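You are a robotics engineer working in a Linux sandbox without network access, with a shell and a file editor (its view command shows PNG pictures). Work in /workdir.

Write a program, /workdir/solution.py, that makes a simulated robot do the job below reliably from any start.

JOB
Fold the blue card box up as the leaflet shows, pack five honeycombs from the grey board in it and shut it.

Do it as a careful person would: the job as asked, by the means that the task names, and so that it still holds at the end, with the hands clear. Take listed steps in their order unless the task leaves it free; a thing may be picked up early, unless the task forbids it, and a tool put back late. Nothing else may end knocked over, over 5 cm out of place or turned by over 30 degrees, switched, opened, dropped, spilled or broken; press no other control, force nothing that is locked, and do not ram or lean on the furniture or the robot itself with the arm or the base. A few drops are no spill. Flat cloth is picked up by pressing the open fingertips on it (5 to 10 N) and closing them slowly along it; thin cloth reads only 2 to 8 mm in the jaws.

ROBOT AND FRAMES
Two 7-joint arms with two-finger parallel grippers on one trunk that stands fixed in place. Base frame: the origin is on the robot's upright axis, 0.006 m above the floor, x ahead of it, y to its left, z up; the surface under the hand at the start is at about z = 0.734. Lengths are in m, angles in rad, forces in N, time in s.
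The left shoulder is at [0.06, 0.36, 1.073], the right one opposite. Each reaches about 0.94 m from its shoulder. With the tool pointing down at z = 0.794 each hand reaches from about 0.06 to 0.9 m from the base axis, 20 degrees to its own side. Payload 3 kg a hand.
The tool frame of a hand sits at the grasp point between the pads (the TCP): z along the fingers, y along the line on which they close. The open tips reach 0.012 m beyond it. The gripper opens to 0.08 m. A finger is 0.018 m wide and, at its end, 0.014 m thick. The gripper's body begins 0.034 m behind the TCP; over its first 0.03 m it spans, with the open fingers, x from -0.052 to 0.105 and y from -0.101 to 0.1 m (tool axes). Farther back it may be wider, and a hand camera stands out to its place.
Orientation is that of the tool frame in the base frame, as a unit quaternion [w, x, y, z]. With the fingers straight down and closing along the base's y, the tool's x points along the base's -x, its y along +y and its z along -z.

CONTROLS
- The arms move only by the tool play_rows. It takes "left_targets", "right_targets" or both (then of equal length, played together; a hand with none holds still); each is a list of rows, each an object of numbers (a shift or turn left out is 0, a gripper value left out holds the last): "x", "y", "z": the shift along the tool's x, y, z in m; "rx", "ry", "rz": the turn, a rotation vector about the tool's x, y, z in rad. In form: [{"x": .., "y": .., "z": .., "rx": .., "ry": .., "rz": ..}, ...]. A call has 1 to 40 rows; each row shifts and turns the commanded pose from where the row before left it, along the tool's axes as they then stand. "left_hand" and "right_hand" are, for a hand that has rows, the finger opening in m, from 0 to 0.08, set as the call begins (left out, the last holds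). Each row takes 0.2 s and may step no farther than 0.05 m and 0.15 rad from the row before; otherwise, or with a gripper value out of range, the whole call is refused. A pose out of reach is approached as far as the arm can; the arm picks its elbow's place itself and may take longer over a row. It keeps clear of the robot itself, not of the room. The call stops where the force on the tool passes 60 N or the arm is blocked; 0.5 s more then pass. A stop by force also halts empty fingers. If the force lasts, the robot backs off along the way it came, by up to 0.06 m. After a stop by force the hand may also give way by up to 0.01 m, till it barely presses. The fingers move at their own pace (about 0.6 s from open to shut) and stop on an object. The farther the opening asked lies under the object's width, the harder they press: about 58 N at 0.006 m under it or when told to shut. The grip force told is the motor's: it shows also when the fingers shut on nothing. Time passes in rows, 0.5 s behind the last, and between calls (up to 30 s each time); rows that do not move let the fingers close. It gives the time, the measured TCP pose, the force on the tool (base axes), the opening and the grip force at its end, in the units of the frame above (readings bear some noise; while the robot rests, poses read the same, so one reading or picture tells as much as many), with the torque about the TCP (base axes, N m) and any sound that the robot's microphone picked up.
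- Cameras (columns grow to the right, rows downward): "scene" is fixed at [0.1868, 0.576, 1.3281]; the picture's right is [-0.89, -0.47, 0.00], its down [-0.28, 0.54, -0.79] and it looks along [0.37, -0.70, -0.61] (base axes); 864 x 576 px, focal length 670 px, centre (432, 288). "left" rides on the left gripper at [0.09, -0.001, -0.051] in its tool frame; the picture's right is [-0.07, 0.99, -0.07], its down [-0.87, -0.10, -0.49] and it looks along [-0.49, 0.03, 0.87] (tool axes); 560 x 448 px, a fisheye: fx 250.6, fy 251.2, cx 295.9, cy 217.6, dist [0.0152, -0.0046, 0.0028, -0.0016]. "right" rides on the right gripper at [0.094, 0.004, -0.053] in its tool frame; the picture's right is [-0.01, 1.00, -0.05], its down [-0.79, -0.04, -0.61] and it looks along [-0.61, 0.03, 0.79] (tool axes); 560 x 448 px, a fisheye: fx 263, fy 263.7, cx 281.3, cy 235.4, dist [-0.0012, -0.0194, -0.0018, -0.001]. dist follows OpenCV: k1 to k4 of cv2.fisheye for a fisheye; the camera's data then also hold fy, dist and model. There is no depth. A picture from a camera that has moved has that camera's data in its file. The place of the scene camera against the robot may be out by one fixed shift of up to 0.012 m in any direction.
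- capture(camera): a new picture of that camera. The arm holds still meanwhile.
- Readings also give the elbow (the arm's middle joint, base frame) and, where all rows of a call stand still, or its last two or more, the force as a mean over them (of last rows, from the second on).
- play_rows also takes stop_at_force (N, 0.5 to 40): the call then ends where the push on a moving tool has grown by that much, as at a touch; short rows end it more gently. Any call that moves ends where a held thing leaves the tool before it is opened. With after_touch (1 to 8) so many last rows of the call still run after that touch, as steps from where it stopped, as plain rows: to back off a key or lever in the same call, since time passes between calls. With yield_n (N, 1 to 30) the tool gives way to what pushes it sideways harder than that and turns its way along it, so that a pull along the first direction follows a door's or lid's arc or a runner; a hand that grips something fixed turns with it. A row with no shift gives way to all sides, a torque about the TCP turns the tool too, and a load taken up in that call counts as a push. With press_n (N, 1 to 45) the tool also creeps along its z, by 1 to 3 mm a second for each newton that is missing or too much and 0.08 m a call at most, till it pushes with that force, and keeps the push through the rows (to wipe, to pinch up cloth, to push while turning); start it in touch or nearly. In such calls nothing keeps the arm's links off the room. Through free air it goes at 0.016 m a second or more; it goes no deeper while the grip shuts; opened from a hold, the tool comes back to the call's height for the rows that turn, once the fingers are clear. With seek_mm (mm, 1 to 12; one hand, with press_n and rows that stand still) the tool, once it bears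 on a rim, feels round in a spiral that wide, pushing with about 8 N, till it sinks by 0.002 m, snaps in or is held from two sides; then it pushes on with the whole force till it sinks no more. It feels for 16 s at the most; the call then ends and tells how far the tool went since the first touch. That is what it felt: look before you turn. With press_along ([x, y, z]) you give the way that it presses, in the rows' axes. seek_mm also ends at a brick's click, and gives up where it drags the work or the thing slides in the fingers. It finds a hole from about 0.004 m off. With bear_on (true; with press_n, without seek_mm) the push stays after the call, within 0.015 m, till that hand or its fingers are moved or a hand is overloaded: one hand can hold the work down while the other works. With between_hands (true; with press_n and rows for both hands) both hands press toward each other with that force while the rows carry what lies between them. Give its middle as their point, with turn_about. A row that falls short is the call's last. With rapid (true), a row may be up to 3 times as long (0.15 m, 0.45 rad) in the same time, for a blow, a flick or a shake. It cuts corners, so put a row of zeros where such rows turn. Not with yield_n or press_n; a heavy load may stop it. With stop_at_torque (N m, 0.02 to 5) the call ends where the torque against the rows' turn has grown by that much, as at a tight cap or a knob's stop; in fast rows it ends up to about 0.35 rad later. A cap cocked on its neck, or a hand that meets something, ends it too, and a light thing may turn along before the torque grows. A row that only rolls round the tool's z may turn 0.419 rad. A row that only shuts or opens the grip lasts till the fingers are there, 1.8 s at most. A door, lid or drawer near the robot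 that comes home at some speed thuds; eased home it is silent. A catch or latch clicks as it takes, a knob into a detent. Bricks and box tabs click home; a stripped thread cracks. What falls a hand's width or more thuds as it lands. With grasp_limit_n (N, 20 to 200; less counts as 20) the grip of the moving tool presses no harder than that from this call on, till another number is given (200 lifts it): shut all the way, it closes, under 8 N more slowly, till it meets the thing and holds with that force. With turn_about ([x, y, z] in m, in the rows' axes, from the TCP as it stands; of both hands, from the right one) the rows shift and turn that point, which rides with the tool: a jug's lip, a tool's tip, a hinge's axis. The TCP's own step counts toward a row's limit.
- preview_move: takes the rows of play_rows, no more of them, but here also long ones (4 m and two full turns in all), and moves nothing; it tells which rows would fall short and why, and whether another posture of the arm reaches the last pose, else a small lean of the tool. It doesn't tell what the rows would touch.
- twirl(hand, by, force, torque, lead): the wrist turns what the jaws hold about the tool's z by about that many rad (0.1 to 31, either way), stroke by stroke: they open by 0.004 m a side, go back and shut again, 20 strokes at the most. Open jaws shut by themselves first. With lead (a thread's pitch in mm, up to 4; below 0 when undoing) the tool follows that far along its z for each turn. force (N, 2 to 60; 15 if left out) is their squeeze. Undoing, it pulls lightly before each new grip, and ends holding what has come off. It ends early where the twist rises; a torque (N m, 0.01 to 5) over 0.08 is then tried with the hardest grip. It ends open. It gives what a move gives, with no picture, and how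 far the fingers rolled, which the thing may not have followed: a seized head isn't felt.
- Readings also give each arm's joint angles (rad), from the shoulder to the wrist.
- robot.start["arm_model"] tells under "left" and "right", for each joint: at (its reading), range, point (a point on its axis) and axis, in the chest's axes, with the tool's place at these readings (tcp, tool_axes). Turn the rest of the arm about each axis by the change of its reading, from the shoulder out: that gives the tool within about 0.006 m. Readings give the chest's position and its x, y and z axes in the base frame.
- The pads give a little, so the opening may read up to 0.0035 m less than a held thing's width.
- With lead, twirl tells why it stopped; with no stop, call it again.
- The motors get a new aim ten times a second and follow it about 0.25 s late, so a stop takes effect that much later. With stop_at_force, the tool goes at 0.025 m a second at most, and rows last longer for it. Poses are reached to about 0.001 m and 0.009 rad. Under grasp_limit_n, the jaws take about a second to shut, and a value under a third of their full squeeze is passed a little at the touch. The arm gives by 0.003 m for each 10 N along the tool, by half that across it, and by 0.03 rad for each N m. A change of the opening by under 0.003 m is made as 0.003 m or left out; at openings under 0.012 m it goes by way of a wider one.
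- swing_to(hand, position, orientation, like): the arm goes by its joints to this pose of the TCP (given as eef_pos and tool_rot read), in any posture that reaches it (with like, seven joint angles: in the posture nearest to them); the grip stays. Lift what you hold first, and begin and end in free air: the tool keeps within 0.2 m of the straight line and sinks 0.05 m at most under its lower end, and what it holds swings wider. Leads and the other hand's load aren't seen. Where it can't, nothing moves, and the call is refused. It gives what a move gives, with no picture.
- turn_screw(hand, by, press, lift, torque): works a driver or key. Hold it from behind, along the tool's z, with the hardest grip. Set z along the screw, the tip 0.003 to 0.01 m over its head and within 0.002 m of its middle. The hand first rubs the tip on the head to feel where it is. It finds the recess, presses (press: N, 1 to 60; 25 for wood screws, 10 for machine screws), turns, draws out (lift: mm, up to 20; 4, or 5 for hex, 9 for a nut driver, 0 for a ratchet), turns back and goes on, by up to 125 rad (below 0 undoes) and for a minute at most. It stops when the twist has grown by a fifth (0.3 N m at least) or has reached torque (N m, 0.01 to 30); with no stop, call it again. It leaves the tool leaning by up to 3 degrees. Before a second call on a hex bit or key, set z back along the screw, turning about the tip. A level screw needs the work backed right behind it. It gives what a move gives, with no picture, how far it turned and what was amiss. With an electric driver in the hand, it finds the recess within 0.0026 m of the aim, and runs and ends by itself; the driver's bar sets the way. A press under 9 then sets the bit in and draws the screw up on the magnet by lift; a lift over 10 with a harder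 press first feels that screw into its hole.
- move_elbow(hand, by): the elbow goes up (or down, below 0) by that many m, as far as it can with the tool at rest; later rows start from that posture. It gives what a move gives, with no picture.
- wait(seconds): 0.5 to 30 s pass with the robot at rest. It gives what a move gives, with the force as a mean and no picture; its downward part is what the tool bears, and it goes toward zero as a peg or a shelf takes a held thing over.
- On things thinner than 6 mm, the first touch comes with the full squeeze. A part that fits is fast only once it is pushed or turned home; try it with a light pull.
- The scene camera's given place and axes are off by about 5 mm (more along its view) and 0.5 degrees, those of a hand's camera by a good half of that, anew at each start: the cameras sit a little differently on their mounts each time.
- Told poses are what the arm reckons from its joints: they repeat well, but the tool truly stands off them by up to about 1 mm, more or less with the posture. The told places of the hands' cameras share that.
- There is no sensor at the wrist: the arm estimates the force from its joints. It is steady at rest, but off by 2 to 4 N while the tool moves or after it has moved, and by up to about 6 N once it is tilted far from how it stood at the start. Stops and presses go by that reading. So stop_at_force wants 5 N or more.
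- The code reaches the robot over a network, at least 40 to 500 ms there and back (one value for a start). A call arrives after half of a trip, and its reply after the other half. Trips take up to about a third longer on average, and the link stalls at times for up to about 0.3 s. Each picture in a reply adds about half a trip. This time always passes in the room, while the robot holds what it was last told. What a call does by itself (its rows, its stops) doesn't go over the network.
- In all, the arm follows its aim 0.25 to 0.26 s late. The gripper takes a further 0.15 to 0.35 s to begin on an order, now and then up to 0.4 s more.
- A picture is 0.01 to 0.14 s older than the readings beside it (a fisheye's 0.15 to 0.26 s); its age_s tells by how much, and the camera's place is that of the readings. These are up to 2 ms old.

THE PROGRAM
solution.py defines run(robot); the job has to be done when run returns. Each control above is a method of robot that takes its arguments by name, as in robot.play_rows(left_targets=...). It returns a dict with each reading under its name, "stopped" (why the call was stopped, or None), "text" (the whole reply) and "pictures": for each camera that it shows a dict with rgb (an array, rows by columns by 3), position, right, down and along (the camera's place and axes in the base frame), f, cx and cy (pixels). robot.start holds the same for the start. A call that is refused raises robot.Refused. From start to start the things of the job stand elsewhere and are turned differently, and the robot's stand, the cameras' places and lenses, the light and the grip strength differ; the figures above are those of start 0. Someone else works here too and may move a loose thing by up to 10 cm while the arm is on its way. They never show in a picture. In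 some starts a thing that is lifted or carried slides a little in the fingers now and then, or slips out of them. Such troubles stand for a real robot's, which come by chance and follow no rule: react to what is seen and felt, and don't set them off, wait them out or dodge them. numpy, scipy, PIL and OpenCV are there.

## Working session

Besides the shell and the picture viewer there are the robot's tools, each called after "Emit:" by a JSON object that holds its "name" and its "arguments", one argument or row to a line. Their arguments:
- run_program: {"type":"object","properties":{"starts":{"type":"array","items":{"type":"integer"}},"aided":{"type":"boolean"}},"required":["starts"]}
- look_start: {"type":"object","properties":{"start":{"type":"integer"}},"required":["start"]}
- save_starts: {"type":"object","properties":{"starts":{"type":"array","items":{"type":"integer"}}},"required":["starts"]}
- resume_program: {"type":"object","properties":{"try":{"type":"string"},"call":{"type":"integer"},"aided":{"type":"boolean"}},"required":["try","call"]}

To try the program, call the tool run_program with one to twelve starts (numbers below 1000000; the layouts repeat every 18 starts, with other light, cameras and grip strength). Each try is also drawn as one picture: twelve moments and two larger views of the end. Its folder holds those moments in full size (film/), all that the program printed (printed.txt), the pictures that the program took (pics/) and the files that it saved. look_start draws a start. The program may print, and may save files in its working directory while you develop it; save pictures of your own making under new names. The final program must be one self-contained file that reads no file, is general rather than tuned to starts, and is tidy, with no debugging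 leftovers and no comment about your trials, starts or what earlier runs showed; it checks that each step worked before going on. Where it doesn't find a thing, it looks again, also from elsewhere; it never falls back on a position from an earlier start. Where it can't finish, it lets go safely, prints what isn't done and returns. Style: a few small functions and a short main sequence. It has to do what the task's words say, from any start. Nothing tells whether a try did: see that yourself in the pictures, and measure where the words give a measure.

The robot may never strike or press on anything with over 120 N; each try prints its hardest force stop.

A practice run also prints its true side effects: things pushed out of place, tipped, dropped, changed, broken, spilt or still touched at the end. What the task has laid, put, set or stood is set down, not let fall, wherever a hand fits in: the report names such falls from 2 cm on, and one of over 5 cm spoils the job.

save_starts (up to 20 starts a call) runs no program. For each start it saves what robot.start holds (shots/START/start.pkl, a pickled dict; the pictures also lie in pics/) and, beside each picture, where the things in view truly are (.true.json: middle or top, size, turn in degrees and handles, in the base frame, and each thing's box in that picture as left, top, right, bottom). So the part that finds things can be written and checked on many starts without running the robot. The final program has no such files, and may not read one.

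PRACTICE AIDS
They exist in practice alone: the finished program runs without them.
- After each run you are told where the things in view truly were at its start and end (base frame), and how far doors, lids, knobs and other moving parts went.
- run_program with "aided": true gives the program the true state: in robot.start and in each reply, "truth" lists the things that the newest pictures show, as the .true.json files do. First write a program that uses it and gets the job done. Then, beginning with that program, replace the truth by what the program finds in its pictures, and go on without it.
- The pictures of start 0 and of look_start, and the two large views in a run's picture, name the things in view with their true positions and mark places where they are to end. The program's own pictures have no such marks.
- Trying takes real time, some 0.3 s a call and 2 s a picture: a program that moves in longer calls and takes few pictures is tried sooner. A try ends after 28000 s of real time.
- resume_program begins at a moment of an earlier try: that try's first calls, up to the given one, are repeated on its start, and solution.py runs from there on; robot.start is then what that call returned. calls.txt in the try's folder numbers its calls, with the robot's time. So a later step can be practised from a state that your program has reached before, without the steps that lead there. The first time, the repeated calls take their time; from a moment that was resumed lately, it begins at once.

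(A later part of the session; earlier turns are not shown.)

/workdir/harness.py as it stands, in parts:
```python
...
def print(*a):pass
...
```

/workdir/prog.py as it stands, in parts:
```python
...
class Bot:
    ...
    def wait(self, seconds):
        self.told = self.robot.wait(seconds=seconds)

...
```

```bash
cd /workdir && ls runs/078_start165/pics | tail -24; ls runs/078_start176/pics | tail -24; cat mk.sh
```

```text
588_right.json
588_right.png
589_left.json
589_left.png
607_right.json
607_right.png
608_left.json
608_left.png
611_right.json
611_right.png
612_left.json
612_left.png
613_right.json
613_right.png
614_left.json
614_left.png
632_right.json
632_right.png
633_left.json
633_left.png
636_right.json
636_right.png
637_left.json
637_left.png
525_right.json
525_right.png
526_left.json
526_left.png
529_right.json
529_right.png
530_left.json
530_left.png
531_right.json
531_right.png
532_left.json
532_left.png
542_right.json
542_right.png
543_left.json
543_left.png
561_right.json
561_right.png
562_left.json
562_left.png
565_right.json
565_right.png
566_left.json
566_left.png
#!/bin/bash
# ./mk.sh final | ./mk.sh FIRST LAST [RUN] [exp.py]  (dev harness)
cd /workdir; cat src/[a-f]_*.py > prog.py
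if [ "$1" = final ]; then cp prog.py solution.py; else (cat prog.py; echo "FIRST,LAST,RUN=$1,$2,'$3'"; cat harness.py $4) > solution.py; fi
python -c "import solution"
```

```bash
cd /workdir && python - <<'E'
import cv2,numpy as np
def im(st,n):
    a=cv2.imread(f'runs/078_start{st}/pics/{n}.png'); a=cv2.resize(a,(420,336)); cv2.putText(a,f'{st} {n}',(5,18),0,0.6,(255,255,255),2); return a
rows=[[im(165,n) for n in ('607_right','608_left','611_right','612_left')],
      [im(165,n) for n in ('632_right','633_left','636_right','637_left')],
      [im(176,n) for n in ('525_right','526_left','529_right','530_left')],
      [im(176,n) for n in ('561_right','562_left','565_right','566_left')]]
cv2.imwrite('v/a.png',np.vstack([np.hstack(r) for r in rows]))
E
```

```text
(no output)
```

View /workdir/v/a.png

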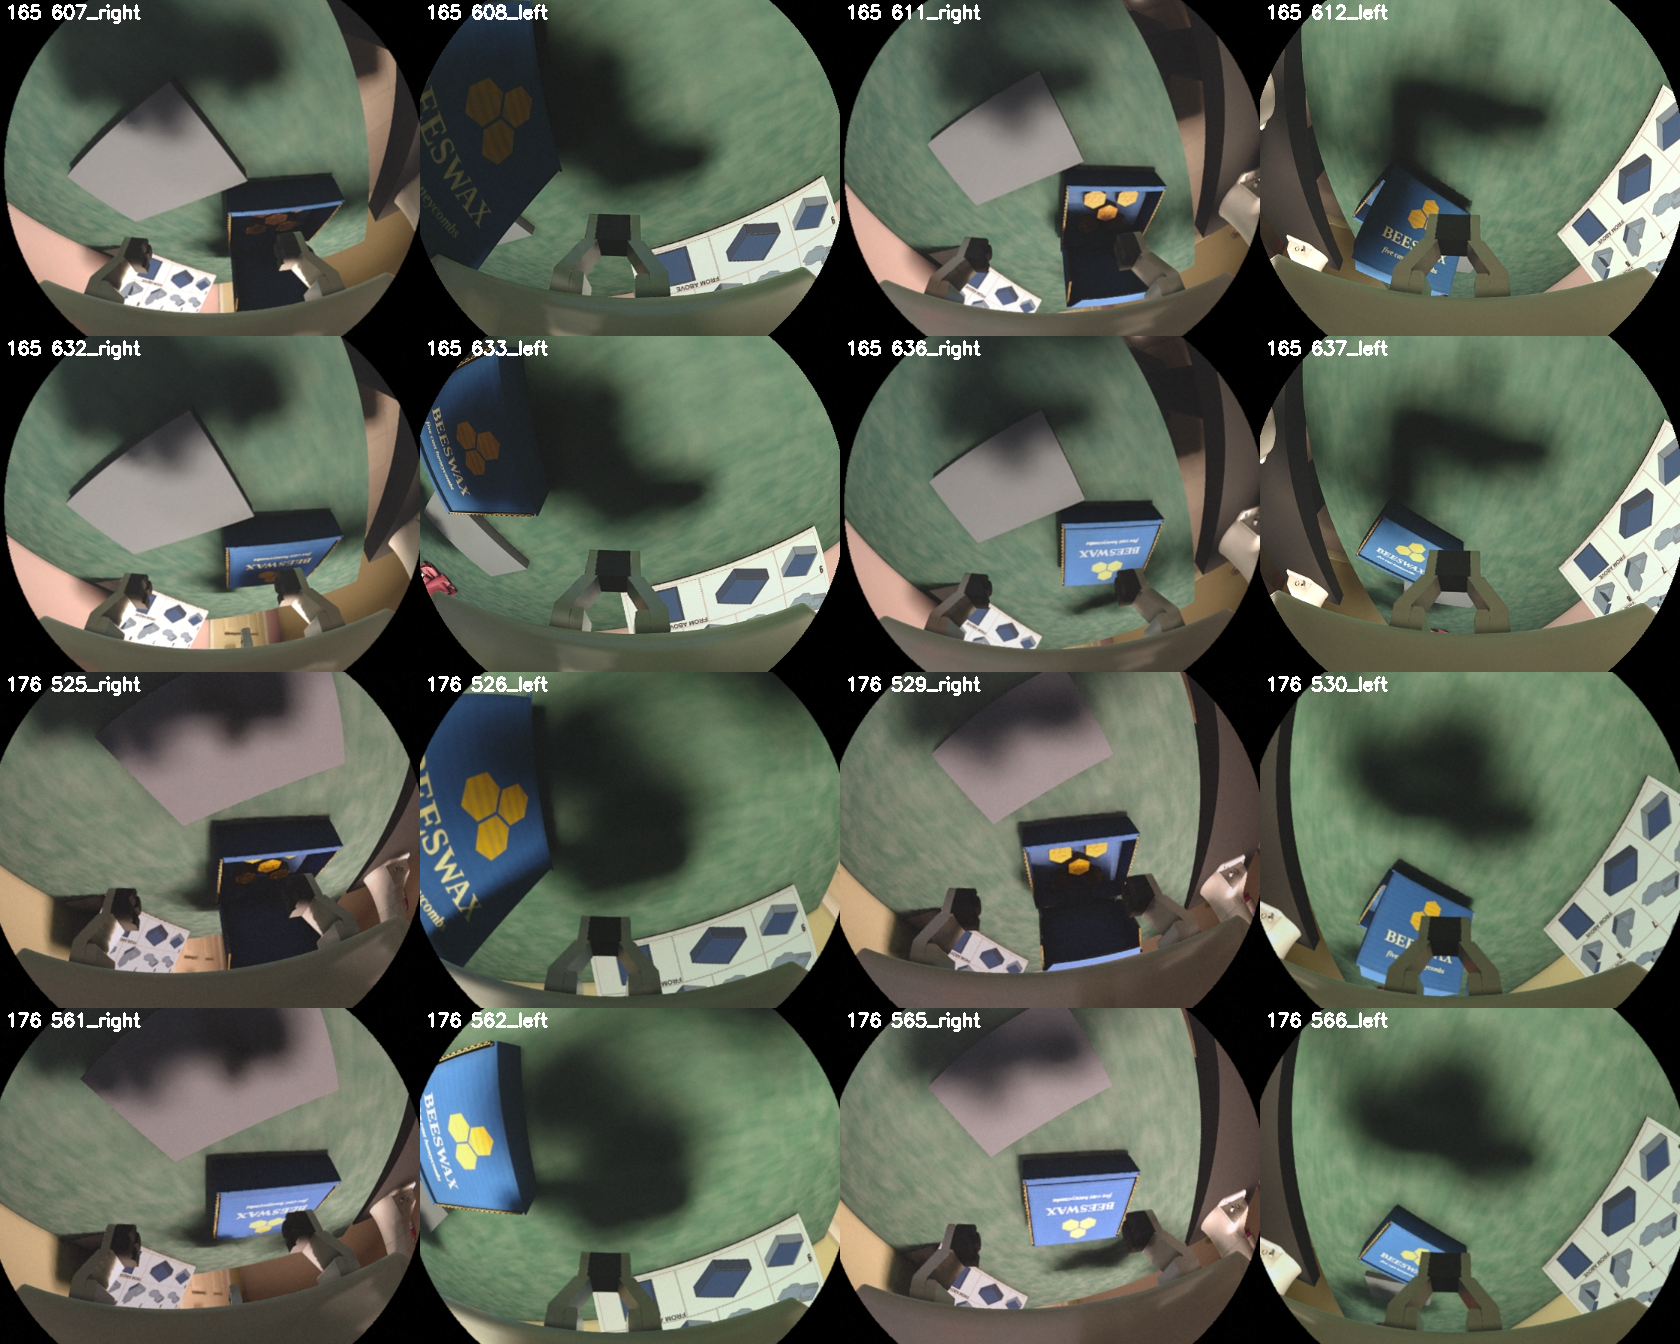

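```bash
cd /workdir && cp solution.py solution_final_078.py && tail -2 runs/078_start176/calls.txt && cat > solution.py <<'E'
def run(robot):
    for i in range(4):
        r = robot.capture(camera="right")
        print(round(r["t"]), [str(t)[:700] for t in r["truth"] if "box" in str(t).lower()][:1] if i in (0, 3) else "")
        if i < 3:
            robot.wait(seconds=30); robot.wait(seconds=30)
E
```

```text
509 1242.7 s capture
510 1243.0 s capture
```

Emit:
{"name": "resume_program", "arguments": {
  "try": "078_start165",
  "call": 579,
  "aided": true
}}

```text
start 165: the program crashed; ended at 1480 s after 1 calls; force stops 3, the hardest at 60 N; side effects: none; picture: runs/079_start165/film.png
truly, at the start (base frame, m): blue card box middle [0.395, 0.293, 0.738], turned 9.0 degrees; honeycomb middle [0.647, -0.04, 0.765], turned -89.0 degrees; blue card box inside top [0.395, 0.294, 0.74], turned 9.0 degrees; honeycomb middle [0.628, 0.027, 0.765], turned -176.0 degrees; honeycomb middle [0.478, 0.017, 0.765], turned -140.0 degrees; honeycomb middle [0.5, -0.035, 0.765], turned -83.0 degrees; honeycomb middle [0.567, -0.013, 0.765], turned 64.0 degrees; grey board middle [0.562, 0.003, 0.747], turned 94.0 degrees; blue card box front wall middle [0.411, 0.195, 0.738], turned to -0.0 degrees (shut 90.0, open 0.0); blue card box right front ear middle [0.514, 0.209, 0.738], turned to -0.0 degrees (shut 90.0, open 0.0); blue card box right side middle [0.498, 0.31, 0.738], turned to 0.0 degrees (shut 90.0, open 0.0); blue card box wall top middle [0.415, 0.169, 0.738], turned to -0.0 degrees (shut 90.0, open 0.0); blue card box inner wall middle [0.419, 0.144, 0.738], turned to 0.0 degrees (shut 90.0, open 0.0); blue card box left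 front ear middle [0.309, 0.175, 0.738], turned to -0.0 degrees (shut 90.0, open 0.0); blue card box back wall middle [0.379, 0.391, 0.738], turned to -0.0 degrees (shut 90.0, open 0.0); blue card box left side middle [0.292, 0.276, 0.738], turned to 0.0 degrees (shut 90.0, open 0.0)
truly, at the end (base frame, m): blue card box middle [0.445, 0.178, 0.738], turned -21.0 degrees; blue card box wall top middle [0.419, 0.109, 0.784], turned to 86.5 degrees (shut 90.0, open 0.0); grey board middle [0.562, 0.003, 0.747], turned 94.0 degrees; blue card box front wall middle [0.418, 0.106, 0.761], turned to 89.4 degrees (shut 90.0, open 0.0); blue card box inner wall middle [0.42, 0.113, 0.762], turned to 92.6 degrees (shut 90.0, open 0.0); blue card box lid flap middle [0.422, 0.117, 0.762], turned to 85.8 degrees (shut 90.0, open 0.0); blue card box right side middle [0.521, 0.149, 0.761], turned to 90.1 degrees (shut 90.0, open 0.0); blue card box right lid wing middle [0.518, 0.155, 0.765], turned to 94.1 degrees (shut 90.0, open 0.0); blue card box lid middle [0.448, 0.185, 0.782], turned to 93.8 degrees (shut 90.0, open 0.0); blue card box back wall middle [0.473, 0.25, 0.761], turned to 87.3 degrees (shut 90.0, open 0.0); blue card box left lid wing middle [0.375, 0.21, 0.765], turned to 91.6 degrees (shut 90.0, open 0.0); blue card box left side middle [0.369, 0.207, 0.761], turned to 89.4 degrees (shut 90.0, open 0.0); box leaflet middle [0.893, 0.417, 0.869], turned -86.0 degrees
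truly, parts that move: blue card box front wall turns from 90 (shut) to 0 (open) degrees: -0 at the start, -0 to 94.9 on the way, 89.4 at the end; blue card box right front ear turns from 90 (shut) to 0 (open) degrees: -0 at the start, -23 to 132.4 on the way, 89.6 at the end; blue card box right side turns from 90 (shut) to 0 (open) degrees: 0 at the start, 0 to 144.3 on the way, 90.1 at the end; blue card box wall top turns from 90 (shut) to 0 (open) degrees: -0 at the start, -0 to 99.3 on the way, 86.5 at the end; blue card box inner wall turns from 90 (shut) to 0 (open) degrees: 0 at the start, 0 to 108.3 on the way, 92.6 at the end; blue card box left front ear turns from 90 (shut) to 0 (open) degrees: -0 at the start, -26.6 to 133.4 on the way, 89.6 at the end; blue card box back wall turns from 90 (shut) to 0 (open) degrees: -0 at the start, -0.1 to 90.6 on the way, 87.3 at the end; blue card box left side turns from 90 (shut) to 0 (open) degrees: 0 at the start, 0 to 145.6 on the way, 89.4 at the end
Traceback (most recent call last):
  File "solution.py", line 4, in run
    print(round(r["t"]), [str(t)[:700] for t in r["truth"] if "box" in str(t).lower()][:1] if i in (0, 3) else "")
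                ~^^^^^
KeyError: 't'
```

```bash
cd /workdir && cat > solution.py <<'E'
def run(robot):
    for i in range(6):
        robot.wait(seconds=30)
    robot.capture(camera="right")
E
```

```text
(no output)
```

Emit:
{"name": "resume_program", "arguments": {
  "try": "078_start165",
  "call": 579,
  "aided": true
}}

```text
start 165: the program ran to its end; ended at 1665 s after 7 calls; force stops 0; side effects: none; picture: runs/080_start165/film.png
truly, at the start (base frame, m): blue card box middle [0.395, 0.293, 0.738], turned 9.0 degrees; honeycomb middle [0.647, -0.04, 0.765], turned -89.0 degrees; blue card box inside top [0.395, 0.294, 0.74], turned 9.0 degrees; honeycomb middle [0.628, 0.027, 0.765], turned -176.0 degrees; honeycomb middle [0.478, 0.017, 0.765], turned -140.0 degrees; honeycomb middle [0.5, -0.035, 0.765], turned -83.0 degrees; honeycomb middle [0.567, -0.013, 0.765], turned 64.0 degrees; grey board middle [0.562, 0.003, 0.747], turned 94.0 degrees; blue card box front wall middle [0.411, 0.195, 0.738], turned to -0.0 degrees (shut 90.0, open 0.0); blue card box right front ear middle [0.514, 0.209, 0.738], turned to -0.0 degrees (shut 90.0, open 0.0); blue card box right side middle [0.498, 0.31, 0.738], turned to 0.0 degrees (shut 90.0, open 0.0); blue card box wall top middle [0.415, 0.169, 0.738], turned to -0.0 degrees (shut 90.0, open 0.0); blue card box inner wall middle [0.419, 0.144, 0.738], turned to 0.0 degrees (shut 90.0, open 0.0); blue card box left front ear middle [0.309, 0.175, 0.738], turned to -0.0 degrees (shut 90.0, open 0.0); blue card box back wall middle [0.379, 0.391, 0.738], turned to -0.0 degrees (shut 90.0, open 0.0); blue card box left side middle [0.292, 0.276, 0.738], turned to 0.0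 degrees (shut 90.0, open 0.0)
truly, at the end (base frame, m): blue card box middle [0.445, 0.178, 0.738], turned -21.0 degrees; blue card box wall top middle [0.419, 0.109, 0.784], turned to 86.5 degrees (shut 90.0, open 0.0); grey board middle [0.562, 0.003, 0.747], turned 94.0 degrees; blue card box front wall middle [0.418, 0.106, 0.761], turned to 89.4 degrees (shut 90.0, open 0.0); blue card box inner wall middle [0.42, 0.113, 0.762], turned to 92.6 degrees (shut 90.0, open 0.0); blue card box lid flap middle [0.422, 0.117, 0.762], turned to 85.8 degrees (shut 90.0, open 0.0); blue card box right side middle [0.521, 0.149, 0.761], turned to 90.1 degrees (shut 90.0, open 0.0); blue card box right lid wing middle [0.518, 0.155, 0.765], turned to 94.1 degrees (shut 90.0, open 0.0); blue card box lid middle [0.448, 0.185, 0.782], turned to 93.8 degrees (shut 90.0, open 0.0); blue card box back wall middle [0.473, 0.25, 0.761], turned to 87.3 degrees (shut 90.0, open 0.0); blue card box left lid wing middle [0.375, 0.21, 0.765], turned to 91.6 degrees (shut 90.0, open 0.0); blue card box left side middle [0.369, 0.207, 0.761], turned to 89.4 degrees (shut 90.0, open 0.0); box leaflet middle [0.893, 0.417, 0.869], turned -86.0 degrees
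truly, parts that move: blue card box front wall turns from 90 (shut) to 0 (open) degrees: -0 at the start, -0 to 89.4 on the way, 89.4 at the end; blue card box right front ear turns from 90 (shut) to 0 (open) degrees: -0 at the start, -0 to -0 on the way, -0 at the end; blue card box right side turns from 90 (shut) to 0 (open) degrees: 0 at the start, 0 to 90.1 on the way, 90.1 at the end; blue card box wall top turns from 90 (shut) to 0 (open) degrees: -0 at the start, -0 to 86.5 on the way, 86.5 at the end; blue card box inner wall turns from 90 (shut) to 0 (open) degrees: 0 at the start, 0 to 92.6 on the way, 92.6 at the end; blue card box left front ear turns from 90 (shut) to 0 (open) degrees: -0 at the start, -0 to -0 on the way, -0 at the end; blue card box back wall turns from 90 (shut) to 0 (open) degrees: -0 at the start, -0 to 87.3 on the way, 87.3 at the end; blue card box left side turns from 90 (shut) to 0 (open) degrees: 0 at the start, 0 to 89.4 on the way, 89.4 at the end
```

Emit:
{"name": "resume_program", "arguments": {
  "try": "078_start176",
  "call": 510,
  "aided": true
}}

```text
start 176: the program ran to its end; ended at 1427 s after 7 calls; force stops 1, the hardest at 60 N; side effects: none; picture: runs/081_start176/film.png
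truly, at the start (base frame, m): blue card box middle [0.471, 0.016, 0.75], turned -91.0 degrees; honeycomb middle [0.435, -0.172, 0.776], turned -106.0 degrees; blue card box inside top [0.473, 0.016, 0.752], turned -91.0 degrees; honeycomb middle [0.533, -0.149, 0.776], turned 77.0 degrees; honeycomb middle [0.549, -0.21, 0.776], turned 136.0 degrees; honeycomb middle [0.437, -0.229, 0.776], turned -126.0 degrees; honeycomb middle [0.488, -0.216, 0.776], turned 106.0 degrees; blue card box left side middle [0.473, 0.12, 0.75], turned to 0.0 degrees (shut 90.0, open 0.0); blue card box back wall middle [0.57, 0.014, 0.75], turned to -0.0 degrees (shut 90.0, open 0.0); grey board middle [0.496, -0.201, 0.758], turned 101.0 degrees; blue card box front wall middle [0.372, 0.018, 0.75], turned to -0.0 degrees (shut 90.0, open 0.0); blue card box left back ear middle [0.571, 0.118, 0.75], turned to 0.0 degrees (shut 90.0, open 0.0); blue card box right side middle [0.469, -0.088, 0.75], turned to 0.0 degrees (shut 90.0, open 0.0); blue card box wall top middle [0.346, 0.018, 0.75], turned to -0.0 degrees (shut 90.0, open 0.0); blue card box left front ear middle [0.371, 0.122, 0.75], turned to -0.0 degrees (shut 90.0, open 0.0); blue card box right back ear middle [0.568, -0.09, 0.75], turned to 0.0 degrees (shut 90.0, open 0.0)
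truly, at the end (base frame, m): blue card box wall top middle [0.465, -0.055, 0.796], turned to 83.1 degrees (shut 90.0, open 0.0); grey board middle [0.496, -0.201, 0.758], turned 101.0 degrees; blue card box front wall middle [0.464, -0.059, 0.773], turned to 89.4 degrees (shut 90.0, open 0.0); blue card box inner wall middle [0.466, -0.052, 0.774], turned to 95.9 degrees (shut 90.0, open 0.0); blue card box lid flap middle [0.467, -0.048, 0.775], turned to 86.2 degrees (shut 90.0, open 0.0); blue card box left back ear middle [0.461, 0.102, 0.773], turned to 89.3 degrees (shut 90.0, open 0.0); blue card box lid middle [0.492, 0.021, 0.794], turned to 93.4 degrees (shut 90.0, open 0.0); blue card box right side middle [0.566, -0.013, 0.773], turned to 89.9 degrees (shut 90.0, open 0.0); blue card box back wall middle [0.515, 0.087, 0.773], turned to 87.3 degrees (shut 90.0, open 0.0); blue card box left lid wing middle [0.419, 0.043, 0.777], turned to 93.5 degrees (shut 90.0, open 0.0); blue card box left side middle [0.412, 0.041, 0.773], turned to 89.3 degrees (shut 90.0, open 0.0); box leaflet middle [0.895, 0.25, 0.881], turned -86.0 degrees
truly, parts that move: blue card box left side turns from 90 (shut) to 0 (open) degrees: 0 at the start, 0 to 140.8 on the way, 89.3 at the end; blue card box back wall turns from 90 (shut) to 0 (open) degrees: -0 at the start, -0.1 to 90.6 on the way, 87.3 at the end; blue card box front wall turns from 90 (shut) to 0 (open) degrees: -0 at the start, -0 to 95.3 on the way, 89.4 at the end; blue card box left back ear turns from 90 (shut) to 0 (open) degrees: 0 at the start, -13.4 to 151.6 on the way, 89.3 at the end; blue card box right side turns from 90 (shut) to 0 (open) degrees: 0 at the start, 0 to 144.9 on the way, 89.9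 at the end; blue card box wall top turns from 90 (shut) to 0 (open) degrees: -0 at the start, -0 to 99.5 on the way, 83.1 at the end; blue card box left front ear turns from 90 (shut) to 0 (open) degrees: -0 at the start, -13.4 to 128.2 on the way, 89.6 at the end; blue card box right back ear turns from 90 (shut) to 0 (open) degrees: 0 at the start, -24.6 to 154.2 on the way, 89.4 at the end
```

```bash
cd /workdir && ./mk.sh final && cmp solution.py runs/078_start162/solution.py && echo "final restored"
```

```text
final restored
```

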